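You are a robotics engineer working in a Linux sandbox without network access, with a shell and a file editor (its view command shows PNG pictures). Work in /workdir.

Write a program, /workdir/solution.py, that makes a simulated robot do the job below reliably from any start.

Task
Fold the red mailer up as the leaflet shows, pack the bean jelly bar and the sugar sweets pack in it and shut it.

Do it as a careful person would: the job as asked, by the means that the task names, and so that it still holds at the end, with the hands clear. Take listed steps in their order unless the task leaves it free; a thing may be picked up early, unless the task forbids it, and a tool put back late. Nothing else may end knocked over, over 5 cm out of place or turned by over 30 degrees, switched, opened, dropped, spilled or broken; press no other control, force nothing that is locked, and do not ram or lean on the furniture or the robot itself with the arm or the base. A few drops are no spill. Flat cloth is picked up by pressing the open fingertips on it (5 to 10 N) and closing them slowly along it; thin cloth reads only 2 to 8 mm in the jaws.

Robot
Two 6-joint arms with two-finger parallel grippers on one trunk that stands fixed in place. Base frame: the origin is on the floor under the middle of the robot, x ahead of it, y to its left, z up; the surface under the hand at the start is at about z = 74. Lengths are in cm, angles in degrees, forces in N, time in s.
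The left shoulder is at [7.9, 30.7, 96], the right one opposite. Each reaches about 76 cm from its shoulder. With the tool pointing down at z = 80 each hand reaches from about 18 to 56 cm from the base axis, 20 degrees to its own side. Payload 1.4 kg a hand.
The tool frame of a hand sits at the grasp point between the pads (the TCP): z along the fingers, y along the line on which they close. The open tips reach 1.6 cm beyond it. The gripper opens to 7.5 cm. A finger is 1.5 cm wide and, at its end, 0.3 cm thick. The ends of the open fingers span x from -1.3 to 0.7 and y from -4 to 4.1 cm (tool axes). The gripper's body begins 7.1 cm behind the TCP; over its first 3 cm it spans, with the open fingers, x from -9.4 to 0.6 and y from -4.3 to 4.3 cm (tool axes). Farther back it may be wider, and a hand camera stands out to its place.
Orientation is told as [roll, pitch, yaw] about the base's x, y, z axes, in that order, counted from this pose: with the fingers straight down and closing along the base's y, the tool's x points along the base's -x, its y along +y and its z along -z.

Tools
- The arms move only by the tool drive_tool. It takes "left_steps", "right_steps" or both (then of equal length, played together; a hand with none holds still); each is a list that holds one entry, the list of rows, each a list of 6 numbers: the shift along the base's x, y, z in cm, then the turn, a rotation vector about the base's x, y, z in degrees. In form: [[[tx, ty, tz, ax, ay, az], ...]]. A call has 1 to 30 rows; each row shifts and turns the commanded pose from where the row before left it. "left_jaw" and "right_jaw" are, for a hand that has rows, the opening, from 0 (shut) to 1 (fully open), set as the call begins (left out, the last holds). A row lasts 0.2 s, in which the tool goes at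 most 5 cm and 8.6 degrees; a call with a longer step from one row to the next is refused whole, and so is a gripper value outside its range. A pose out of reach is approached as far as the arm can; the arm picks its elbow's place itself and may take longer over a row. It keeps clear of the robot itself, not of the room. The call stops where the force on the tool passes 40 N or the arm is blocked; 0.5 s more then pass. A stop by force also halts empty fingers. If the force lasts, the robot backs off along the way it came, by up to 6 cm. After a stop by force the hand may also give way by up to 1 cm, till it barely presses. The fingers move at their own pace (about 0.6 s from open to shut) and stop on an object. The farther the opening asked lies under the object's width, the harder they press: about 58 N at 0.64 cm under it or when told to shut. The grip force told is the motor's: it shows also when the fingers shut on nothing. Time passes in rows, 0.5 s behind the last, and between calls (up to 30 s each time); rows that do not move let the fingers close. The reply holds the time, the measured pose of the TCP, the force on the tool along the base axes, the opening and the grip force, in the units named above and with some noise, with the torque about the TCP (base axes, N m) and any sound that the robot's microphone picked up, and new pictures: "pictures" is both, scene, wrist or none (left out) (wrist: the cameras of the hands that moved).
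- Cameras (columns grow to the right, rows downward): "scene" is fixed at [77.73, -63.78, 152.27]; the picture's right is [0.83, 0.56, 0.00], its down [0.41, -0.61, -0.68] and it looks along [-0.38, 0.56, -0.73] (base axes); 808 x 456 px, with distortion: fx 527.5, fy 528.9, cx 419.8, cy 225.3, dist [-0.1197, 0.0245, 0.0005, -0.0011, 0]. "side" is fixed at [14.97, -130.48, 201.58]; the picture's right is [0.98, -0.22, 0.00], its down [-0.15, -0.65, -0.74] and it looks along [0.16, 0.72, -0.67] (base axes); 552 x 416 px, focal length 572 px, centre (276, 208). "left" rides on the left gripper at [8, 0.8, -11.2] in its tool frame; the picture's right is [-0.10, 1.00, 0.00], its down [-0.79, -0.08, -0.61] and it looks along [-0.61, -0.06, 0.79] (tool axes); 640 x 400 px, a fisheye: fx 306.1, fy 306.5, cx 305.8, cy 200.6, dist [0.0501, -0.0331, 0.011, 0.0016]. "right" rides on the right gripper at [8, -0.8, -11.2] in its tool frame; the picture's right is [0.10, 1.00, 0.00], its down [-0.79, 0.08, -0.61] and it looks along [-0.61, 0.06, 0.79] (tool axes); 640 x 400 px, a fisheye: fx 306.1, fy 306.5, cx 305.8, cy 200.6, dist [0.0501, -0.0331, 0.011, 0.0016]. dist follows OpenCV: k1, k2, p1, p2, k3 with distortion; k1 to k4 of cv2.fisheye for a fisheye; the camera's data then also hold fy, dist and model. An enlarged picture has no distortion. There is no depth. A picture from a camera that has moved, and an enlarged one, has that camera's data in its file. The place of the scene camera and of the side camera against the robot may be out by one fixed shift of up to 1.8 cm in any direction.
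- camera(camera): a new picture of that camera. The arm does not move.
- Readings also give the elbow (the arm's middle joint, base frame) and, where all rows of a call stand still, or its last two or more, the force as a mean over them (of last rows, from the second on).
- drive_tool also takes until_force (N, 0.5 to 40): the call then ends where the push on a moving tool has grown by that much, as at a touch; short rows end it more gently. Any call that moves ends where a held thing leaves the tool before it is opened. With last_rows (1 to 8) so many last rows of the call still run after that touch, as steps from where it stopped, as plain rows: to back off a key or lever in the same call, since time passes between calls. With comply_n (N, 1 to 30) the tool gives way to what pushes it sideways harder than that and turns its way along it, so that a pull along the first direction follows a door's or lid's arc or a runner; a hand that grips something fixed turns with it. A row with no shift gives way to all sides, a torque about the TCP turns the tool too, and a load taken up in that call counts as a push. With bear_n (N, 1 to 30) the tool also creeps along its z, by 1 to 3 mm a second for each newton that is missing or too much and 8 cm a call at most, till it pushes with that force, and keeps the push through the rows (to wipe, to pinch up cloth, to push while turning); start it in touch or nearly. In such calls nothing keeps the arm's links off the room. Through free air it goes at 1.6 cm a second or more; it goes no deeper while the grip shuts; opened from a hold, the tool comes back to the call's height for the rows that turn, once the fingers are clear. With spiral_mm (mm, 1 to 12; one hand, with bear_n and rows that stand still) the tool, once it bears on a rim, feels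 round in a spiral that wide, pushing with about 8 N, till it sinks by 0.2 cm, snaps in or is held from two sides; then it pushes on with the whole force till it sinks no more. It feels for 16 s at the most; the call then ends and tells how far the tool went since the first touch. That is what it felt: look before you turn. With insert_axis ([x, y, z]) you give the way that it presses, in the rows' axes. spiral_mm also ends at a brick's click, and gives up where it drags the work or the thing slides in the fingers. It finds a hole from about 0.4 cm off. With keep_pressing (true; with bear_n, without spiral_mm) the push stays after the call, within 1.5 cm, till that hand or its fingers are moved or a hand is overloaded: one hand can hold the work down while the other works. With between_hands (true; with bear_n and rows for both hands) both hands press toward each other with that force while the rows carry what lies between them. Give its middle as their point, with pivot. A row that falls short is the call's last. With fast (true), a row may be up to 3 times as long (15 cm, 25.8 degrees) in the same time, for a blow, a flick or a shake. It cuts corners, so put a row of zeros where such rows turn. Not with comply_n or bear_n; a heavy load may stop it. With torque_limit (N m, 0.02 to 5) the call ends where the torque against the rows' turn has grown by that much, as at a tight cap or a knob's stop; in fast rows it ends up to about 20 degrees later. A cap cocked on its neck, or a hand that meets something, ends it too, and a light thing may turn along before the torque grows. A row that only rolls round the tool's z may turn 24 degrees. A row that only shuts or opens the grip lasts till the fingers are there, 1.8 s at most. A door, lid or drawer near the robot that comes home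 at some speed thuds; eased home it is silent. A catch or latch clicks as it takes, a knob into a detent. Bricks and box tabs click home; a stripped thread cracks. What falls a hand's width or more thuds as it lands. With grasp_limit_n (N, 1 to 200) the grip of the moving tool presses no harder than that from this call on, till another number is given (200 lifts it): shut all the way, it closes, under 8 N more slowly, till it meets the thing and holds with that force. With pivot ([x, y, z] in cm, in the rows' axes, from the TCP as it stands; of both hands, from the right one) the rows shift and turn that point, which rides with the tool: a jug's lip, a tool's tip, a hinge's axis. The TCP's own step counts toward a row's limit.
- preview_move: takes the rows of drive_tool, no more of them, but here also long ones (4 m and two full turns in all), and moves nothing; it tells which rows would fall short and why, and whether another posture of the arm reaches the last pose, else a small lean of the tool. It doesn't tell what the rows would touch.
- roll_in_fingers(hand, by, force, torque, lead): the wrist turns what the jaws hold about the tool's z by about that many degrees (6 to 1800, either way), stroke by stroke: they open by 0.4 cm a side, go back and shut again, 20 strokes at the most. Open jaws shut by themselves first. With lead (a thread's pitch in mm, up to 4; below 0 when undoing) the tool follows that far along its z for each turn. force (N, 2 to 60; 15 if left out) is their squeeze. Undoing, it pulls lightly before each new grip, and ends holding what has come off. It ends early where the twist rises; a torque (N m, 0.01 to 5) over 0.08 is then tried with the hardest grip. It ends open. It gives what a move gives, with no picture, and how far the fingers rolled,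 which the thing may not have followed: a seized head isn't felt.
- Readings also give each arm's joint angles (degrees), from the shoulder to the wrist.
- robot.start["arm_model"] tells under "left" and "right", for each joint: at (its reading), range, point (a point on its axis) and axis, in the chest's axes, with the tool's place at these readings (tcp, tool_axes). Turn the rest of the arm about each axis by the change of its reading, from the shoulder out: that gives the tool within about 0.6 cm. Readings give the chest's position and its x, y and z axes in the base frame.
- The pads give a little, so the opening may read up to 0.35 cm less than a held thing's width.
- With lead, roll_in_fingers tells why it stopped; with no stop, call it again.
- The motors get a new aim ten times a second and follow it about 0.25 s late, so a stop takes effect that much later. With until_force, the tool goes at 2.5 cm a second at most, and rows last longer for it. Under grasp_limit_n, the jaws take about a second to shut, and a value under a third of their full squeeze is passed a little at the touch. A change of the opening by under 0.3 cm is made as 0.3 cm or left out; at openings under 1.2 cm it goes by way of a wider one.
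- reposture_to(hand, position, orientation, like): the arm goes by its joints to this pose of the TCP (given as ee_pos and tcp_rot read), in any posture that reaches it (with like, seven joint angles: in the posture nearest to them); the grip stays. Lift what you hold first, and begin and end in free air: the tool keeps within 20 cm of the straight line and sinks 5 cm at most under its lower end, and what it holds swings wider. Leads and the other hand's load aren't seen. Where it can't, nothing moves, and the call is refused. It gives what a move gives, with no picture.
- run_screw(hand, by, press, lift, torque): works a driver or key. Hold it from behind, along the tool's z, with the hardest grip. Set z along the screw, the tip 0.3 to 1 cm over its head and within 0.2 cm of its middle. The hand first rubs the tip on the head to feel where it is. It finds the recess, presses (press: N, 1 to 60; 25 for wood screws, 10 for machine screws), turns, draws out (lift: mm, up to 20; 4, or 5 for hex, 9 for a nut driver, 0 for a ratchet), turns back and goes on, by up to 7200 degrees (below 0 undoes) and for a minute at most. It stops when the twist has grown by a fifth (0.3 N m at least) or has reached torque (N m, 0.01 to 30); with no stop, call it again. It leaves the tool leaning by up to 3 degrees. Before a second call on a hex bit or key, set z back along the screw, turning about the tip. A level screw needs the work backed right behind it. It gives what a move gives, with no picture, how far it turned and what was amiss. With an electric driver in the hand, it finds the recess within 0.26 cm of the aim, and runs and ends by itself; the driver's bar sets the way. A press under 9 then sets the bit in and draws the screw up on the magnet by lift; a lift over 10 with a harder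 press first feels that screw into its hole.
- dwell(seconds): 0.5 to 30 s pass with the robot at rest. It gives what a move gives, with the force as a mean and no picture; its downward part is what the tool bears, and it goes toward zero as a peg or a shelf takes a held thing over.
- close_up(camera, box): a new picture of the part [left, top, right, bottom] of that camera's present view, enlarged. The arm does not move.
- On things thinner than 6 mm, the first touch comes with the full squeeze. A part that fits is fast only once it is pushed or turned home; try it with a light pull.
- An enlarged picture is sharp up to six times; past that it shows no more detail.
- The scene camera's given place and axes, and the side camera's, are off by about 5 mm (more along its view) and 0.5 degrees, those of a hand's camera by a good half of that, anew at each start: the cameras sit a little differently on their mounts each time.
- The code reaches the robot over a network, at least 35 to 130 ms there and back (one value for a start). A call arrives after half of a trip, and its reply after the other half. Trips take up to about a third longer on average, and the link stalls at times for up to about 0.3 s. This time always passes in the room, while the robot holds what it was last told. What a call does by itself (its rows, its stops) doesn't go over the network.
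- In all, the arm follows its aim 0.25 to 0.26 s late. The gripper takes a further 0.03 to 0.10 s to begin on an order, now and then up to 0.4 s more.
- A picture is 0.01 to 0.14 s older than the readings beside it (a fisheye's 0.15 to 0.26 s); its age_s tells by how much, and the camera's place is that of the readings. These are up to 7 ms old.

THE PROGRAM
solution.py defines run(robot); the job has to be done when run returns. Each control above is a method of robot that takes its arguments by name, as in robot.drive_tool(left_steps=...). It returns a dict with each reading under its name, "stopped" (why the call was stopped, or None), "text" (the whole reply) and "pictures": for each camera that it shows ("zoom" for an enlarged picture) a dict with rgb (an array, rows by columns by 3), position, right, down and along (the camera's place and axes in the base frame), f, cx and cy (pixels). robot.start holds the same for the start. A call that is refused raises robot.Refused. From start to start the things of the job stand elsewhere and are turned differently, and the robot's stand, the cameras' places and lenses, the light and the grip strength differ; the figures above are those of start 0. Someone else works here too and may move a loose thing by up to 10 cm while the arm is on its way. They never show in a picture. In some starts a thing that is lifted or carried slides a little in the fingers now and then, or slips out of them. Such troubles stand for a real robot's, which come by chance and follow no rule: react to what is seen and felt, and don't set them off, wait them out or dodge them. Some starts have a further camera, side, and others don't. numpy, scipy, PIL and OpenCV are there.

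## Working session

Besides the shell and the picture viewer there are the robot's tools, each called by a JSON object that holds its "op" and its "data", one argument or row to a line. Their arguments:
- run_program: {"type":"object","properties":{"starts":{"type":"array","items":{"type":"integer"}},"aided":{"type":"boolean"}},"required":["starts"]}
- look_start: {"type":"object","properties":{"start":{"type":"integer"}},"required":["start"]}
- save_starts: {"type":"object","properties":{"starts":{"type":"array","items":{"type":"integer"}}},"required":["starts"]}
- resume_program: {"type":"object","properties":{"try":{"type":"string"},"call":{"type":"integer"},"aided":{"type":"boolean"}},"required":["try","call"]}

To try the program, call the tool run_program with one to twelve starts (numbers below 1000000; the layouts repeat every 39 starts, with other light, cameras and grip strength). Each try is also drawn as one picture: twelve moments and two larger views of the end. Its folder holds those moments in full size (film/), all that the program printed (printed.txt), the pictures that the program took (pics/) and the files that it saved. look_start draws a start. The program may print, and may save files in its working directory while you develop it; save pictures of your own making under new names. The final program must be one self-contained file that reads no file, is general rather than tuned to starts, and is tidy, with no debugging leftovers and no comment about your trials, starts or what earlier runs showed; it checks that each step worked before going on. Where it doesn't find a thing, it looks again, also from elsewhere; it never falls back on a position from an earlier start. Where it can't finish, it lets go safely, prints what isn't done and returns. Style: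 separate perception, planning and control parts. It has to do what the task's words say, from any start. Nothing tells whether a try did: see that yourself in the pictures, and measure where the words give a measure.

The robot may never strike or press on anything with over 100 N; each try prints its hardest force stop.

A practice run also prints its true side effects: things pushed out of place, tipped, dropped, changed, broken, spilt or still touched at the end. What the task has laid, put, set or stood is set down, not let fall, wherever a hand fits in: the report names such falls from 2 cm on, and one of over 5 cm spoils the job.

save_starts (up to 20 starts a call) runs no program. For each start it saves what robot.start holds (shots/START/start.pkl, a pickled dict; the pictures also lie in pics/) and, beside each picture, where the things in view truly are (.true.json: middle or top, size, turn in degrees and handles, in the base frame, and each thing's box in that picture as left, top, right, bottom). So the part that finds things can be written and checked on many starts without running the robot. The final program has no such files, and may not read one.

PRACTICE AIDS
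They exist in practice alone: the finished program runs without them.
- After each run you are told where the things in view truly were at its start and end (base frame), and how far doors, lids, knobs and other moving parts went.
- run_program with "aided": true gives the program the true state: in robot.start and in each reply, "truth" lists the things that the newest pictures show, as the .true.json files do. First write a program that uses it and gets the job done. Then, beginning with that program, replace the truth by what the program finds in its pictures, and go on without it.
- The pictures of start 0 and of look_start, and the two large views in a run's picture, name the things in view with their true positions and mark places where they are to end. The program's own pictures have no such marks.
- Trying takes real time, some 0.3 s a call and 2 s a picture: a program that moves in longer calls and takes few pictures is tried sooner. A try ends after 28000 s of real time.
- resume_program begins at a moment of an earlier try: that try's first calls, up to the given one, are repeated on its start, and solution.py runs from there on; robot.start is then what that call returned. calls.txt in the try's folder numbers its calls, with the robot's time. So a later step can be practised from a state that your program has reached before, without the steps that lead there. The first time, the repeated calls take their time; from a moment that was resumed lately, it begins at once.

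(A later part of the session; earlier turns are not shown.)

```bash
cd /workdir/dev; wc -l *.py; cat i_job.py
```

```text
   148 a_base.py
    82 b_kin.py
    99 c_model.py
   100 d_shape.py
   378 e_track.py
   518 f_plan.py
   223 g_hands.py
    67 h_eyes.py
   722 i_job.py
    31 lib.py
    12 mont.py
     3 sub.py
   186 z_hook.py
  2569 total


# ----------------------------------------------------------------------------
# The job: each step is tried until the pictures show that it has worked
# ----------------------------------------------------------------------------
RAISED = 38.0
UPRIGHT = {"back": 88.0, "lid": 4.0, "tuck": 0.0}
SPRUNG = {"outerR": 52.0, "rimR": 45.0, "innerR": 68.0}


class Crew:
    """What the steps share: coming to the work, holding it, leaving it and trying again."""

    def __init__(self, robot):
        self.estimate = Estimate()
        self.hands = Hands(robot, self.estimate)
        self.eyes = Eyes(robot, self.hands, self.estimate)
        self.holder, self.holding, self.way_out = None, None, None

    @property
    def pose(self):
        return self.estimate.pose

    def angle(self, name, side="right"):
        return self.estimate.angles[named(side, name)]

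    def expect(self, side, doubt, **angles):
        self.estimate.expect(doubt, **{named(side, name): angle for name, angle in angles.items()})

    def persist(self, what, act, done, tries=3):
        """Act, with the number of the try, until done."""
        for count in range(tries):
            if done():
                return
            try:
                act(count)
            except Mishap:
                self.back_off()
                self.estimate.loosen(np.r_[1.5, 1.5, 5.0, [12.0 * (name not in self.eyes.locked) for name in NAMES]])
                self.eyes.look(*SIDES)
        if not done():
            raise GiveUp(what)

    def travel(self, side, goal, gap=None):
        boxes = [(item.outline(pose).min(0), item.outline(pose).max(0) + item.size[2] * EZ)
                 for item, pose in self.eyes.places.items()]
        self.hands.travel(side, goal, gap, boxes)

    def is_parked(self, side):
        return np.linalg.norm(self.hands.miss(side, parked(side))) < 3.0

    def park(self, *sides):
        for side in sides:
            if not self.is_parked(side):
                self.travel(side, parked(side))

    def come_to(self, side, gap, plan):
        """Go to the first goal of a plan, look, and follow the plan as it then stands."""
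        for _ in range(3):
            self.travel(side, plan()[0], gap)
            self.eyes.look(side)
            if np.linalg.norm(self.hands.miss(side, plan()[0])) < 2.0:
                break
        self.hands.move({side: plan()}, 1.3, hold=1)
        self.hands.settle(side)
        if np.linalg.norm(self.hands.miss(side, plan()[-1])) > 1.3:
            raise Mishap("the hand is held up on its way in")

    def leave(self, side, gap=None, shift=None):
        """Let go, draw the hand back (or shift it in the mailer's frame) and park it."""
        here = Goal(self.hands.aim(side))
        self.hands.move({side: here})
        if gap:
            self.hands.open(side, gap)
        clear = here.raised(0.0 if gap else 0.7)
        away = clear.drawn_back(6.0) if shift is None else clear.shifted(Stage(self.pose, side).axes @ shift)
        ways = [away, clear.drawn_back(3.0).raised(3.0), clear.shifted((2.0, 0.0, 4.0))]
        self.hands.move({side: [clear, max(ways, key=lambda way: min(slack_of(self.estimate, side, [way]), 0.0))]}, 2.0)
        self.park(side)

    def release(self):
        if self.holder:
            side, self.holder, self.holding = self.holder, None, None
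            self.leave(side, **self.way_out)

    def free_hands(self):
        self.park(*(side for side in SIDES if side != self.holder))
        self.release()

    def back_off(self):
        """Get both hands clear, from wherever they were stopped."""
        for side in sorted(SIDES, key=lambda side: side == self.holder):
            for _ in range(3):
                if not self.is_parked(side):
                    with suppress(Mishap):
                        gap = self.hands.gap(side)
                        self.hands.ease(side)
                        self.leave(side, min(OPENING, gap + 2.0) if gap > 0.1 else None)
            with suppress(Mishap):
                self.park(side)
        self.holder = self.holding = None

    def begin_hold(self, side, how, **way_out):
        """Whether a hand has yet to take up a hold; if so, both hands are freed for it."""
        if self.holding == (side, how):
            return False
        self.free_hands()
        self.holder, self.holding, self.way_out = side, (side, how), way_out
        return True

    def press(self, side, place, force=22.0, **way_out):
        if self.begin_hold(side, place, **way_out):
            self.come_to(side, 0.0, lambda: place(self.pose, side).raised(0.7).from_behind(5.0))
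            goal = place(self.pose, side)
            self.hands.move({side: [goal, goal.giving(-force * EZ)]}, 0.8, hold=1)

    def grip_card(self, side, plan):
        self.come_to(side, 5.5, lambda: plan().from_behind(5.0))
        self.hands.grip(side, 58)
        if not 0.08 < self.hands.gap(side) < 0.6:
            raise Mishap("the card is not in the fingers")

    def fold(self, side, push, short, top, stand_off, stride, seconds=0):
        """Push a flap round to an angle and let it spring back."""
        def goal(angle, load=0.0):
            return push.goal(self.pose, side, self.estimate.angles, angle, load)

        self.come_to(side, 0.0, lambda: goal(self.angle(push.hinge, side) - short).from_behind(stand_off))
        rest = self.angle(push.hinge, side)
        route = [goal(a, 0.02 + 0.8 * strain(a, rest)) for a in np.linspace(rest, top, 2 + int((top - rest) / stride))]
        self.hands.push(side, route + route[-1:], 3.0)
        self.hands.dwell(seconds)
        end = max(set_after(top) + 6.0 * (seconds > 0), rest + 8.0)
        back = [goal(a, 0.6 * strain(a, end)) for a in np.linspace(top, end - 20.0, 7)[1:]]
        self.hands.move({side: back}, 1.5, hold=1)
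        self.hands.move({side: Goal(self.hands.aim(side)).drawn_back(6.0)}, 2.0, hold=1)
        self.expect(side, 8.0, **{push.hinge: end})
        self.eyes.look(side, **{named(side, push.hinge): rest})


class Job(Crew):
    blank_place = BLANK_POSE

    # -- getting ready
    def survey(self):
        try:
            self.eyes.search(((16.0, 28.0), 180.0))
        except Mishap:
            self.park(*SIDES)
            self.eyes.search(((20.0, 36.0), 180.0))
        self.tune_arms(slice(0, 6))

    def tune_arms(self, views):
        self.park(*SIDES)
        for side in SIDES:
            for goal in tuning_views(side)[views]:
                self.hands.move({side: goal}, 4.0, by_joints=True, hold=2)
                self.eyes.tune(side)
            self.park(side)

    def locate(self, item):
        """Find an item near where it was, else anywhere, else from other places, else half hidden in the tray."""
        eyes, known = self.eyes, self.eyes.places.get(item)
        if known is not None and eyes.find(item, (nearer_hand(known), *eyes.fixed), known[:2, 3], 12.0, 0.6):
            return
        if eyes.find(item, (*eyes.fixed, *SIDES)):
            return
        views = [view for pair in zip(*([(side, goal) for goal in lookouts(side)] for side in SIDES)) for view in pair]
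        if known is not None:
            views.sort(key=lambda view: pose_error(view[1].pose, known)[0])
        for side, goal in views:
            self.travel(side, goal, OPENING)
            found = eyes.find(item, (side, *eyes.fixed))
            self.park(side)
            if found:
                return
        self.travel("left", lookouts("left")[-1], OPENING)
        found = eyes.find(item, ("left", *eyes.fixed), self.pose[:2, 3], 4.0, 0.52)
        self.park("left")
        if not found:
            raise GiveUp("find the " + item.name)

    def handy(self, item):
        pose = self.eyes.places[item]
        return best_grip(self.estimate, nearer_hand(pose), pose, 0.5) is not None

    def take(self, item, most):
        """Grip an item, leaning by no more than so much, and lift it a little; returns the hand and its lean."""
        side, places = nearer_hand(self.eyes.places[item]), self.eyes.places
        for _ in range(6):
            seen = places[item]
            grip = best_grip(self.estimate, side, seen, most)
            if grip is None:
                route = rake_route(self.estimate, side, item, seen)
                self.travel(side, route[0], OPENING)
            else:
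                self.travel(side, item_grip(grip[0], side, grip[1]).drawn_back(5.0), OPENING)
            self.locate(item)
            shift, turn = pose_error(places[item], seen)
            if shift > 1.5 or turn > 10.0:
                continue
            if grip is None:
                self.hands.move({side: rake_route(self.estimate, side, item, places[item])}, 1.5, hold=1)
                self.locate(item)
                continue
            goal = item_grip(places[item] @ inverse(seen) @ grip[0], side, grip[1])
            self.hands.move({side: goal.from_behind(3.5)}, 1.5, hold=1)
            if self.hands.miss(side, goal)[2] < -0.6:
                raise Mishap("the hand is held up over the " + item.name)
            self.hands.settle(side)
            self.hands.grip(side, 5, rows=6)
            self.hands.move({side: goal.raised(1.5)})
            self.check_held(side, item)
            return side, grip[1]
        raise Mishap("the " + item.name + " is not reached")

    def check_held(self, side, item):
        if abs(self.hands.gap(side) - item.size[1]) > 0.5:
            raise Mishap("the " + item.name + " is not in the fingers")

    def set_down(self, side, item, goal, gap):
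        self.hands.settle(side)
        self.check_held(side, item)
        self.hands.move({side: goal.giving(-EZ)}, 0.5, hold=1)
        self.hands.open(side, gap)

    def set_aside(self, item):
        try:
            side, lean = self.take(item, 0.8)
            spot = spot_aside(item, side, self.pose)
            goal = item_grip(spot, side, lean)
            self.hands.carry(side, goal.raised(1.5))
            self.set_down(side, item, goal, OPENING)
            self.eyes.places[item] = spot
            self.hands.move({side: goal.drawn_back(6.0)}, 2.0, hold=1)
        except Mishap:
            self.back_off()
        self.locate(item)
        self.park(*SIDES)

    def clear_table(self):
        for item in (BAR, PACK):
            self.locate(item)
        for item in (BAR, PACK):
            self.persist("set the " + item.name + " aside", lambda _: self.set_aside(item),
                         lambda: self.handy(item) and not in_the_way(item, self.eyes.places[item], self.pose), 4)

    def drag(self, _=None):
        """One stroke with the fingertips of both hands on the flat blank."""
        def plan():
            stroke = drag_stroke(self.pose, self.blank_place)
            return stroke, {side: drag_route(self.estimate, side, *stroke) for side in SIDES}

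        for _ in range(3):
            routes = plan()[1]
            self.hands.move({side: routes[side][0].raised(8.0) for side in SIDES}, 4.0, dict.fromkeys(SIDES, 0.0),
                            by_joints=True, hold=1)
            self.eyes.look(*SIDES)
            (centres, turns), routes = plan()
            if all(np.linalg.norm(self.hands.miss(side, routes[side][0].raised(8.0))) < 3.0 for side in SIDES):
                break
        self.hands.move({side: [routes[side][0].raised(z) for z in (6.0, 0.7)] for side in SIDES}, 2.0, hold=1)
        self.hands.settle(*SIDES)
        self.hands.move(routes, 1.2, hold=2)
        ends = {side: Goal(self.hands.pose(side)) for side in SIDES}
        self.hands.move({side: [end.giving(-DRAG_FORCE * EZ), end, end.raised(8.0)] for side, end in ends.items()},
                        2.0, hold=1)
        turn = turns[-1] - turns[0]
        turned = turn_about(centres[0], EZ * (turn - np.clip(0.5 * turn, -DRAG_PLAY, DRAG_PLAY)))
        self.estimate.expect_at(frame(None, centres[-1] - centres[0]) @ turned @ self.pose, 1.5, 6.0)
        self.eyes.look(*SIDES)

    def line_up(self):
        if not lined_up(self.pose, self.blank_place):
            self.free_hands()
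            self.persist("turn the blank", self.drag, lambda: lined_up(self.pose, self.blank_place), 16)
            self.tune_arms(slice(1, 5))
        for _ in range(2):
            if nearer_beam(self.pose, self.blank_place) > 0.5:
                self.free_hands()
                self.drag()

    # -- front and back walls
    def front_edge_height(self):
        return apply(self.estimate.frames()["front"], (0.0, -LID_Y, 0.0))[2] - TABLE

    def raise_floor(self, count):
        """With the back wall held down, take the floor up by the front edge and bend it far over."""
        side, hands = "right", self.hands
        if self.angle("floor") < 12.0:
            self.line_up()
        self.press("left", hold_on_back_wall, shift=(5.0, 5.0, 2.6))
        self.eyes.locked.discard("floor")
        if self.front_edge_height() < 1.1 + 0.3 * count:
            squeeze = min(6.8 + 0.7 * count, 8.5)
            self.come_to(side, OPENING,
                         lambda: [floor_flap(self.pose, side).catch(squeeze, 8.0)[0].raised(z) for z in (9.0, 0.7)])
            flap = floor_flap(self.pose, side)
            hands.move({side: flap.catch(squeeze, 8.0)}, 0.5, hold=1)
            hands.move({side: flap.lift(squeeze, 8.0, 33.0)}, 0.8, hold=1)
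            hands.move({side: [flap.goal(24.0, 8.0, inward=4.0), flap.goal(16.0, 8.0, short=2.5)]}, hold=1)
            self.expect(side, 3.0, floor=4.0)
            self.expect(side, 7.0, front=6.0)
        self.come_to(side, OPENING, lambda: floor_flap(self.pose, side, self.angle("front")).wedge()[:2])
        if self.front_edge_height() < 1.1:
            return
        flap = floor_flap(self.pose, side, self.angle("front") + 8.0)
        hands.move({side: flap.wedge()[2:]}, 0.8, hold=1)
        rise = [flap.leaned_on(a, min(1.0, a / 20.0)) for a in np.linspace(10.0, 120.0, 12)]
        hands.move({side: rise[:4]}, 1.2, hold=1)
        if hands.miss(side, rise[3]) @ unit(rise[3].force) > 1.3:
            hands.move({side: [rise[1], rise[0], flap.wedge()[1]]}, 1.2)
            self.blank_place = nudged(self.blank_place, 1.2 - nearer_beam(self.pose, self.blank_place), 0.0, 0.0)
            raise Mishap("the side flap catches under the beam")
        self.expect(side, 25.0, floor=60.0)
        hands.move({side: rise[4:]}, 1.2, hold=2)
        self.expect(side, 25.0, floor=120.0)
        self.release()
        hands.move({side: [flap.leaned_on(a) for a in (126.0, 132.0)]}, 1.2, hold=4)
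        hands.dwell(60)
        hands.move({side: [flap.leaned_on(a, strain(a, 90.0)) for a in np.arange(125.0, 70.0, -10.0)]}, 1.5, hold=1)
        self.expect(side, 8.0, floor=78.0)
        self.leave(side, shift=(0.0, -2.0, 5.0))
< truncated lines 339-444 >
...e, side, a, rim, load) for a, load in ((75.0, 0.6), (55.0, 0.2), (35.0, 0.0))]
        hands.move({side: down + [down[-1].drawn_back(9.0)]}, 1.5, hold=1)
        self.expect(side, 7.0, outerR=46.0, rimR=rim + 2.0)
        self.eyes.look(side, **{named(side, "outerR"): 0.0})

    def hold_walls_upright(self, side):
        """Stand the front wall up; then keep the back wall up by its lid, and bear down through both."""
        if self.holding != (side, hold_on_lid):
            self.hold_floor(side)
            self.straighten(OTHER[side], "front")
            if self.angle("back") < 73.0:
                self.straighten(OTHER[side], "back")
        if self.begin_hold(side, hold_on_lid, gap=3.5):
            self.grip_card(side, lambda: hold_on_lid(self.pose, side, self.estimate.angles))
        goal = hold_on_lid(self.pose, side, self.estimate.angles, **UPRIGHT)
        self.hands.steer(side, [goal.giving(-down * EZ) for down in (2.0, 12.0, 12.0, 12.0)], 3.0)
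        self.expect(side, 2.0, **UPRIGHT)

    def hold_side_wall(self, side):
        if self.begin_hold(side, straddle, gap=3.0, shift=(0.0, -3.5, 7.0)):
            self.come_to(side, 3.0, lambda: [*straddle(self.pose, side, 8.0).from_behind(3.0),
                                             straddle(self.pose, side, 2.5)])
            self.hands.grip(side, 58)
            self.hands.move({side: straddle(self.pose, side, 2.5, down=20.0)}, 0.6, hold=1)

    def side_folds(self, side):
        return [self.angle(name, side) for name in ("outerR", "rimR", "innerR")]

    def roll_side(self, side):
        """Stand a raised side up and bend its inner wall over the ears."""
        def routes():
            if self.angle("outerR", side) < RAISED - 3.0:
                raise Mishap("the side has sunk")
            return rolling_routes(self.pose, side, *self.side_folds(side))

        self.come_to(side, OPENING, lambda: routes()[0][0].from_behind(4.0))
        up, over = routes()
        self.expect(side, 15.0, outerR=52.0, rimR=45.0, innerR=20.0)
        self.hands.move({side: up[1:]}, 0.8, hold=1)
        for goal, gap in over:
            self.hands.move({side: goal}, 0.8 if gap == OPENING else 0.55, {side: gap}, hold=1)

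    def double_side(self, side):
        """Come down astride the side, which turns its inner wall in, and squeeze the two walls together."""
        hands = self.hands
        for z, down in ((4.4, 5.0), (3.2, 4.0), (1.5, 2.0), (0.55, 0.0)):
            goal = straddle(self.pose, side, z, 3.4, down)
            hands.move({side: goal}, 0.6, {side: 3.4}, hold=1)
            if hands.miss(side, goal)[2] < -1.5:
                raise Mishap("the inner wall does not go over")
        self.expect(side, 12.0, **SPRUNG)
        hands.move({side: straddle(self.pose, side, 0.55, 2.0)}, 0.3, {side: 0.0}, hold=2, grasp_limit_n=35)
        hands.move({side: straddle(self.pose, side, 0.55)}, 0.5, hold=1)
        if not 0.55 < hands.gap(side) < 1.5:
            raise Mishap("the wall is not doubled")

    def seat_tabs(self, side, clicked):
        """Draw the inner wall down with the pads till its tabs click, then press on the wall's top."""
        hands, pose = self.hands, self.pose
        for squeeze in (16, 12, 20):
            if not clicked():
                hands.open(side, 1.8)
                hands.move({side: straddle(pose, side, 3.5)}, hold=1)
                hands.grip(side, squeeze)
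                hands.move({side: straddle(pose, side, 2.5, down=27.0)}, 0.6, hold=2)
                hands.ease(side)
        hands.open(side, 2.2)
        hands.move({side: [straddle(pose, side, 3.0), straddle(pose, side, 7.8)]}, 1.5)
        self.expect(side, 1.0, front_earR=90.0, back_earR=90.0)
        if clicked():
            self.expect(side, 1.0, outerR=89.6, rimR=81.0, innerR=99.0)
            self.eyes.look(side)
        else:
            self.expect(side, 6.0, outerR=88.0, rimR=68.0, innerR=95.0)
            self.eyes.look(side, **{named(side, name): angle for name, angle in SPRUNG.items()})
        pose = self.pose
        if clicked() or self.angle("outerR", side) > 84.0:
            hands.move({side: straddle(pose, side, 7.5, 1.5)}, jaws={side: 0.0}, hold=4)
            hands.settle(side)
            hands.move({side: straddle(pose, side, 6.55, 1.5, 19.0 if clicked() else 26.0)}, 0.6, hold=2)
            hands.move({side: straddle(pose, side, 6.55, 1.5)})
        hands.move({side: straddle(pose, side, 8.0).from_behind(6.0)[::-1]}, 1.5, hold=1)

    def fold_side(self, side, first, clicked):
        self.persist(f"raise the {side} side", lambda count: self.lift_side(side, count),
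                     lambda: self.angle("outerR", side) > RAISED, 4)
        if first:
            self.hold_walls_upright(OTHER[side])
        else:
            self.hold_side_wall(OTHER[side])
        if self.angle("outerR", side) > 78.0:
            self.come_to(side, 3.4, lambda: straddle(self.pose, side, 8.0, 3.4).from_behind(3.0))
        else:
            self.roll_side(side)
        self.double_side(side)
        self.seat_tabs(side, clicked)

    def lock_side(self, side, first):
        def clicked():
            return self.hands.clicks > clicks

        clicks = self.hands.clicks
        self.persist(f"lock the {side} side", lambda _: self.fold_side(side, first, clicked), clicked, 4)
        self.expect(side, 0.3, outerR=89.6, rimR=87.0, innerR=93.0, front_earR=89.6, back_earR=89.6)
        self.expect(side, 2.0 if first else 0.5, front=89.0, back=89.0)
        self.eyes.locked |= {named(side, name + "R") for name in ("outer", "rim", "inner", "front_ear", "back_ear")}

    def fold_sides(self):
        self.lock_side("right", True)
        self.lock_side("left", False)
        self.eyes.locked |= {"front", "back"}
        self.free_hands()
        self.eyes.look(*SIDES)

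    # -- packing
    def packed(self, item):
        corners = apply(inverse(self.pose), item.outline(self.eyes.places[item]))
        return bool(np.all(np.abs(corners[:, :2]) < (HALF_WIDTH, HALF_DEPTH + 0.8)))

    def carry_in(self, side, route):
        """Carry an item into the tray; if that goes wrong, take it back down to the table before letting go."""
        try:
            self.hands.move({side: route[:4]}, 2.0, hold=1)
            self.hands.move({side: route[4:]}, 1.2, hold=1)
        except Mishap:
            here = Goal(self.hands.aim(side))
            above = here.raised(route[1].pose[2, 3] - here.pose[2, 3])
            self.hands.move({side: [above, route[1], route[0].raised(-1.2)]}, 2.0, hold=1)
            raise

    def lay_in(self, item):
        self.recentre()
        self.locate(item)
        if self.packed(item):
            return
        if not self.handy(item):
            self.set_aside(item)
        side, lean = self.take(item, 0.5)
        self.hands.carry(side, packing_route(self.pose, side, item, lean)[0])
        self.eyes.look(*SIDES)
        self.check_held(side, item)
        route, bed = packing_route(self.pose, side, item, lean), bed_in_tray(self.pose, item)
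        self.carry_in(side, route)
        self.estimate.filled = True
        self.set_down(side, item, item_grip(bed, side, lean), item.size[1] + 0.7)
        self.hands.move({side: [route[3], route[2]]}, 1.2, hold=1)
        self.eyes.places[item] = flat_pose(*bed[:2, 3], TABLE, heading(bed[:3, 0]))
        self.eyes.find(item, (side,), bed[:2, 3], 3.0)
        self.park(side)
        self.eyes.look(side)

    def pack(self):
        for item in (BAR, PACK):
            self.persist("lay the " + item.name + " in", lambda _: self.lay_in(item), lambda: self.packed(item), 4)

    # -- wings and tuck flap
    def hold_tuck(self, side, down):
        if self.begin_hold(side, tuck_grip, gap=3.5):
            self.grip_card(side, lambda: tuck_grip(self.pose, side, self.estimate.angles))
            goal = tuck_grip(self.pose, side, self.estimate.angles).giving(-down * EZ, point=GRASP)
            self.hands.move({side: goal}, 0.6, hold=1)

    def fold_wing(self, side, count):
        self.recentre()
        self.hold_tuck(OTHER[side], 16.0 if side == "right" else 12.0)
        self.fold(side, WING_PUSH, 15.0, 165.0, 3.5, 13.0, 30 * count)

    def bend_tuck(self, _):
        """Turn the mailer by its tuck flap to where both hands reach it well, and bend the flap."""
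        side, hands = "right", self.hands
        self.park("left")
        self.hold_tuck(side, 12.0)
        angles, lid = self.estimate.angles, self.angle("lid")

        def goal(share, tuck):
            load = strain(tuck, 0.0)
            return tuck_grip(blend(self.pose, SHUTTING_POSE, share), side, angles, load,
                             tuck=max(tuck, angles["tuck"]), lid=lid + (14.0 - lid) * load)

        hands.move({side: [goal(s, 12.0 * s) for s in (0.0, 0.25, 0.5, 0.75, 1.0)]}, 1.2, hold=1)
        self.estimate.expect_at(SHUTTING_POSE, 1.2, 3.0)
        hands.move({side: [goal(1.0, a) for a in np.linspace(20.0, 66.0, 6)]}, 1.2, hold=3)
        hands.move({side: [tuck_grip(SHUTTING_POSE, side, angles, strain(a, 35.0), lid=11.0, tuck=a)
                           for a in (55.0, 45.0, 35.0)]}, 1.2, hold=1)
        self.expect(side, 7.0, lid=10.0, tuck=30.0)
        self.release()
        self.eyes.look(*SIDES)

    def bend_lid_flaps(self):
        for side in ("right", "left"):
            self.persist(f"bend the {side} wing", lambda count: self.fold_wing(side, count),
                         lambda: self.angle("wingR", side) > 80.0)
        self.persist("bend the tuck flap", self.bend_tuck, lambda: self.angle("tuck") > 19.0)

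    # -- shutting
    def lower_lid(self, _):
        """Draw the lid down once, so that its wings enter and it stays half shut."""
        side, hands = "right", self.hands

        def goal(lid, more, load):
            return on_tuck_face(self.pose, side, self.estimate.angles, lid, self.angle("tuck") + more, load)

        self.free_hands()
        self.come_to(side, 0.0, lambda: goal(self.angle("lid"), -14.0, 0.0).from_behind(4.0))
        start = self.angle("lid")
        for lid, more, load in ((start + 3.0, 8.0, 0.3), (25.0, 18.0, 0.9), (45.0, 18.0, 1.0), (62.0, 15.0, 1.0),
                                (80.0, 12.0, 1.0)):
            hands.move({side: goal(max(lid, start), more, load)}, hold=2)
        back = [goal(65.0, 8.0, 0.6), goal(50.0, 2.0, 0.1), goal(40.0, -14.0, 0.0)]
        hands.move({side: back + [back[-1].drawn_back(5.0)]}, 1.2)
        self.expect(side, 9.0, lid=42.0)
        self.expect(side, 5.0, tuck=self.angle("tuck"), wingL=92.0, wingR=92.0)
        self.park(side)
        self.eyes.look(*SIDES)

    def back_up(self, side):
        if self.begin_hold(side, hold_behind, shift=(5.0, 4.0, 6.0)):
            def plan():
                goal, behind = hold_behind(self.pose, side).raised(0.7), self.pose[:3, 1]
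                return [goal.shifted(1.5 * behind).drawn_back(7.0), goal.shifted(0.6 * behind)]

            self.come_to(side, 0.0, plan)
            goal = hold_behind(self.pose, side)
            self.hands.move({side: [goal.raised(0.4), goal.giving(-3.0 * EZ), goal.giving(-16.0 * EZ)]}, 0.7, hold=1)

    def crease_tuck(self, _):
        """Bend the tuck flap past square, with the other hand as a stop behind the mailer."""
        side = "right"

        def goal(lower, tuck, load):
            return on_tuck_edge(self.pose, side, self.estimate.angles, self.angle("lid") - lower, tuck, load)

        def near():
            start, out = goal(0.0, self.angle("tuck"), 0.0), -self.pose[:3, 1]
            return [start.shifted(2.0 * out + 3.0 * EZ), start.shifted(1.5 * out)]

        self.back_up("left")
        self.come_to(side, 0.0, near)
        rest = self.angle("tuck")
        self.hands.move({side: goal(0.0, rest, 0.0)}, 0.8)
        self.hands.steer(side, [goal(lower, a, strain(a, rest)) for lower, a in (
            (2.0, 50.0), (4.0, 65.0), (5.0, 80.0), (5.0, 95.0), (4.0, 106.0), (4.0, 106.0))], 4.0)
        route = [goal(4.0, a, strain(a, 58.0)) for a in (90.0, 75.0, 58.0)]
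        self.hands.move({side: route + [route[-1].shifted(EZ - 3.0 * self.pose[:3, 1])]}, 1.2, hold=1)
        self.expect(side, 7.0, lid=self.angle("lid"), tuck=58.0)
        self.eyes.look(side)

    def tuck_in(self, _):
        """Hold the tuck flap in while the lid comes down, so that it enters behind the front wall; press home."""
        side, hands = "right", self.hands

        def pinch(lid, tuck):
            return pinch_tuck(self.pose, side, self.estimate.angles, lid, tuck, strain(tuck, self.angle("tuck")))

        if self.angle("lid") < 66.0:
            self.back_up("left")
            self.come_to(side, PINCH, lambda: pinch(self.angle("lid"), self.angle("tuck") - 14.0).from_behind(3.0))
            lid, tuck = self.angle("lid"), self.angle("tuck")
            hands.steer(side, [pinch(max(a, lid), max(b, tuck)) for a, b in (
                (lid + 3.0, tuck + 3.0), (50.0, 75.0), (55.0, 92.0), (58.0, 107.0), (58.0, 107.0), (64.0, 107.0),
                (70.0, 104.0))], 4.0)
            upper = apply(inverse(self.estimate.frames(lid=70.0)["lid"]) @ hands.pose(side), TIP - EY * PINCH / 2)
            y = float(np.clip(upper[1], TUCK_Y - 4.2, TUCK_Y - 2.5))
        else:
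            y = TUCK_Y - 3.0
            self.come_to(side, PINCH, lambda: on_lid(self.pose, side, self.estimate.angles, self.angle("lid") - 5.0,
                                                     y, 0.0).from_behind(3.0))
        hands.steer(side, [on_lid(self.pose, side, self.estimate.angles, lid, y, down) for lid, down in (
            (74.0, 7.0), (79.0, 7.0), (84.0, 8.0), (90.0, 8.0), (91.0, 11.0))], 4.0)
        self.hands.move({side: hands.ease(side).drawn_back(8.0)})
        self.expect(side, 5.0, lid=90.0, tuck=89.0, wingL=90.0, wingR=90.0)
        self.free_hands()
        self.eyes.look(*SIDES, lid=52.0, tuck=62.0)

    def shut(self):
        self.persist("bring the lid down", self.lower_lid, lambda: self.angle("lid") > 32.0)
        self.persist("crease the tuck flap", self.crease_tuck, lambda: self.angle("tuck") > 47.0)
        self.persist("tuck the lid in", self.tuck_in, lambda: self.angle("lid") > 86.0, 4)


def run(robot):
    job = Job(robot)
    steps = [("find the mailer", job.survey), ("make room for it", job.clear_table),
             ("fold the front and back walls up", job.fold_walls), ("fold the ears in", job.fold_ears),
             ("fold the side walls", job.fold_sides), ("pack the sweets", job.pack),
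             ("bend the wings and the tuck flap", job.bend_lid_flaps), ("shut the lid", job.shut)]
    for number, (_, step) in enumerate(steps):
        try:
            step()
        except (GiveUp, Mishap, robot.Refused) as trouble:
            print(f"Stopped ({trouble}). Not done: " + ", ".join(what for what, _ in steps[number:]) + ".")
            job.back_off()
            return
    print("The mailer is folded, packed and shut.")
```

```bash
cd /workdir/dev; cat h_eyes.py
```

```text
# ----------------------------------------------------------------------------
# Looking: takes the pictures and keeps the estimate and the items' places up to date
# ----------------------------------------------------------------------------
class Eyes:
    def __init__(self, robot, hands, estimate):
        self.robot, self.hands, self.estimate = robot, hands, estimate
        self.fixed = {name: Picture(data) for name, data in robot.start["pictures"].items() if name not in SIDES}
        self.places, self.locked = {}, {"floor"}

    def view(self, camera):
        return View(camera, self.robot.camera(camera=camera)["pictures"][camera], self.hands.reply)

    def enlarged(self, camera):
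        """The part of a fixed camera's view that the mailer is in."""
        picture = self.fixed[camera]
        points = placed(self.estimate.frames(), RING_PANEL, RING_POINT)[0]
        pixels = picture.project(np.vstack([points + 6.0 * way for way in (EX, EY, EZ, -EX, -EY)]))
        size = vec(picture.width, picture.height)
        span = size * min(1.0, np.max(np.ptp(pixels, axis=0) / size))
        low = np.clip((pixels.min(0) + pixels.max(0) - span) / 2, 0.0, size - span)
        reply = self.robot.close_up(camera=camera, box=[int(value) for value in (*low, *(low + span))])
        return View(camera, reply["pictures"]["zoom"], self.hands.reply)

    def update(self, views, silhouettes, starts):
        """Fit the estimate from the best of some steps, or leave it as it is if the result does not match."""
        estimate = self.estimate
        before = estimate.pose, estimate.angles, estimate.tune, estimate.cov
        (step, _), start = max(((silhouettes.climb(start, estimate.doubts()), start) for start in starts),
                               key=lambda climb: climb[0][1])
        estimate.pose, estimate.angles = estimate.moved(start)
        if estimate.fit(views, step - start) > 0.35 and Silhouettes(estimate, views).misfit() < 0.25:
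            return True
        estimate.pose, estimate.angles, estimate.tune, estimate.cov = before
        return False

    def look(self, *sides, **rival):
        """See how the mailer stands. Rival angles are tried as well as the expected ones."""
        views = [self.enlarged(camera) for camera in self.fixed] + [self.view(side) for side in sides]
        loose = [name not in self.locked for name in NAMES] & (self.estimate.doubts()[3:] < 2.0)
        self.estimate.loosen(np.r_[0.6, 0.6, 2.0, 1.5 * loose])
        change = np.r_[0.0, 0.0, 0.0, [rival.get(name, angle) - angle for name, angle in self.estimate.angles.items()]]
        starts = [0.0 * change] + [change] * bool(rival)
        if not self.update(views, Silhouettes(self.estimate, views), starts):
            self.search(((12.0, 12.0), 45.0), ((20.0, 32.0), 180.0))

    def search(self, *ranges):
        """Seek the mailer with all cameras, within ever wider ranges of shift and turn."""
        views = [self.view(camera) for camera in (*self.fixed, *SIDES)]
        self.estimate.expect_at(self.estimate.pose, 2.0, 8.0)
        silhouettes = Silhouettes(self.estimate, views)
        if not any(self.update(views, silhouettes, [silhouettes.search(*span)]) for span in ranges):
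            raise Mishap("the mailer is not seen")

    def tune(self, side):
        """Learn an arm's errors from its camera's view of the resting blank."""
        self.estimate.fit([self.view(side)], 0.0 * GRAIN, 9)

    def find(self, item, cameras, centre=(48.0, 0.0), reach=54.0, like_enough=0.66):
        """Whether one of some cameras sees the item; the first that does gives its place."""
        for camera in cameras:
            likeness, pose = find_item(item, self.estimate, self.view(camera), centre, reach)
            if likeness > like_enough:
                self.places[item] = pose
                return True
        return False
```

```bash
cd /workdir/dev; sed -n 335,450p i_job.py
```

```text
        self.estimate.expect_at(BENDING_POSE, 1.5, 4.0)
        self.expect(side, 0.1, floor=0.0)
        self.expect(side, 8.0, front=87.0, back=75.0, lid=2.0)
        self.eyes.locked.add("floor")
        hands.move({side: [front_grip(BENDING_POSE, side, -1.0, a, 1.0) for a in (105.0, 120.0, 135.0, 150.0)]},
                   1.2, hold=3)
        hands.dwell(90)
        hands.move({side: [front_grip(BENDING_POSE, side, 0.0, a, strain(a, 88.0)) for a in (130.0, 110.0, 95.0)]}, 1.5)
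        self.expect(side, 6.0, back=56.0)
        self.expect(side, 4.0, front_earL=-12.0, front_earR=-12.0)
        self.slide_home(side, BENDING_POSE, 88.0)

    def slide_home(self, side, start, front):
        route = sliding_route(start, TRAY_POSE, side, front, 0.15) + [front_grip(TRAY_POSE, side, 0.0, front)]
        self.hands.move({side: route}, 1.5, hold=2)
        self.estimate.expect_at(TRAY_POSE, 1.0, 3.0)
        self.leave(side, 3.0)
        self.eyes.look(*SIDES)

    def recentre(self):
        """Take the mailer back to its place by its front wall, if it has wandered."""
        shift, turn = pose_error(self.pose, TRAY_POSE)
        if shift > 3.5 or turn > 8.0:
            self.free_hands()
            side = "left" if self.pose[1, 3] > 4.0 else "right"
            self.grip_card(side, lambda: front_grip(self.pose, side, 0.0, self.angle("front")))
            self.slide_home(side, self.pose, self.angle("front"))

    def fold_walls(self):
        self.persist("bend the back crease", self.raise_floor, lambda: self.angle("floor") > 62.0, 5)
        self.persist("bend the front crease", self.raise_front,
                     lambda: self.angle("floor") < 5.0 and self.angle("front") > 65.0 and self.angle("back") > 35.0)

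    # -- ears
    def hold_floor(self, side):
        self.recentre()
        self.press(side, hold_on_floor)

    def straighten(self, side, wall):
        """Push a wall upright; it then springs back only as far as its crease's set lets it."""
        short, rest = {"front": (12.0, 88.0), "back": (5.0, 78.0)}[wall]

        def goal(angle, load=0.0):
            return WALL_PUSH[wall].goal(self.pose, side, self.estimate.angles, angle, load)

        self.come_to(side, 0.0, lambda: goal(self.angle(wall) - short).from_behind(5.0))
        route = map(goal, np.linspace(self.angle(wall), 94.0, 4), (0.2, 0.6, 1.0, 1.3))
        self.hands.move({side: list(route)}, 1.0, hold=4)
        self.hands.move({side: [goal(rest - 2.0), *goal(rest - 12.0).from_behind(5.0)[::-1]]}, 1.5)
        self.expect(side, 3.0, **{wall: rest})

    def fold_ear(self, side, wall):
        self.hold_floor(OTHER[side])
        if wall == "back" and self.angle("back") < 73.0:
            self.straighten(side, "back")
        self.expect(side, 7.0, **{wall: self.angle(wall) - 5.0})
        self.fold(side, EAR_PUSH[wall], 22.0, 148.0, 6.0, 18.0, 15)

    def fold_ears(self):
        for side in SIDES:
            for wall in ("front", "back"):
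                self.persist(f"fold the {side} {wall} ear in", lambda _: self.fold_ear(side, wall),
                             lambda: self.angle(wall + "_earR", side) > 60.0)

    # -- side walls
    def edge_height(self, side):
        return apply(own_frames(side, self.estimate.angles)["innerR"], (INNER_END, 0.0, 0.0))[2]

    def lift_side(self, side, count):
        """Curl the side flap's edge up, get a finger under it and bend its outer wall up."""
        hands = self.hands
        self.hold_floor(OTHER[side])
        if self.edge_height(side) < 0.95:
            squeeze = 7.0 + 0.7 * count
            self.come_to(side, side_flap(self.pose, side).gap,
                         lambda: [side_flap(self.pose, side).catch(squeeze, 13.0)[0].raised(z) for z in (9.0, 0.7)])
            flap = side_flap(self.pose, side)
            catch, curl = flap.catch(squeeze, 13.0), curling_route(self.pose, side)
            for route, step in ((catch[:1], 0.5), (catch[1:], 0.5), (flap.lift(squeeze, 13.0, 22.0), 0.6),
                                (curl[:2], 0.6), (curl[2:], 1.0)):
                hands.move({side: route}, step, hold=1)
            self.expect(side, 7.0, rimR=13.0)
            hands.move({side: under_side(self.pose, side, 26.0, 2.0)}, 1.5, {side: OPENING})
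        self.come_to(side, OPENING, lambda: [under_side(self.pose, side, x, z) for x, z in ((26.0, 2.0), (25.3, 0.7))])
        if self.edge_height(side) < 0.95:
            return
        pose = self.pose
        hands.move({side: [under_side(pose, side, 23.5, 0.7), under_side(pose, side, 19.2, 0.7, (-2.0, 0.0, 0.0))]},
                   0.8, hold=1)
        rim = self.angle("rimR", side)
        up = [raise_side(pose, side, a, rim, 1.0) for a in (10.0, 25.0, 40.0, 55.0, 70.0, 82.0, 92.0, 92.0)]
        hands.move({side: up[:4]}, 0.8)
        hands.push(side, up[4:], 3.0)
        hands.dwell(20)
        down = [raise_side(pose, side, a, rim, load) for a, load in ((75.0, 0.6), (55.0, 0.2), (35.0, 0.0))]
        hands.move({side: down + [down[-1].drawn_back(9.0)]}, 1.5, hold=1)
        self.expect(side, 7.0, outerR=46.0, rimR=rim + 2.0)
        self.eyes.look(side, **{named(side, "outerR"): 0.0})

    def hold_walls_upright(self, side):
        """Stand the front wall up; then keep the back wall up by its lid, and bear down through both."""
        if self.holding != (side, hold_on_lid):
            self.hold_floor(side)
            self.straighten(OTHER[side], "front")
            if self.angle("back") < 73.0:
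                self.straighten(OTHER[side], "back")
        if self.begin_hold(side, hold_on_lid, gap=3.5):
            self.grip_card(side, lambda: hold_on_lid(self.pose, side, self.estimate.angles))
        goal = hold_on_lid(self.pose, side, self.estimate.angles, **UPRIGHT)
        self.hands.steer(side, [goal.giving(-down * EZ) for down in (2.0, 12.0, 12.0, 12.0)], 3.0)
        self.expect(side, 2.0, **UPRIGHT)

    def hold_side_wall(self, side):
        if self.begin_hold(side, straddle, gap=3.0, shift=(0.0, -3.5, 7.0)):
            self.come_to(side, 3.0, lambda: [*straddle(self.pose, side, 8.0).from_behind(3.0),
                                             straddle(self.pose, side, 2.5)])
```

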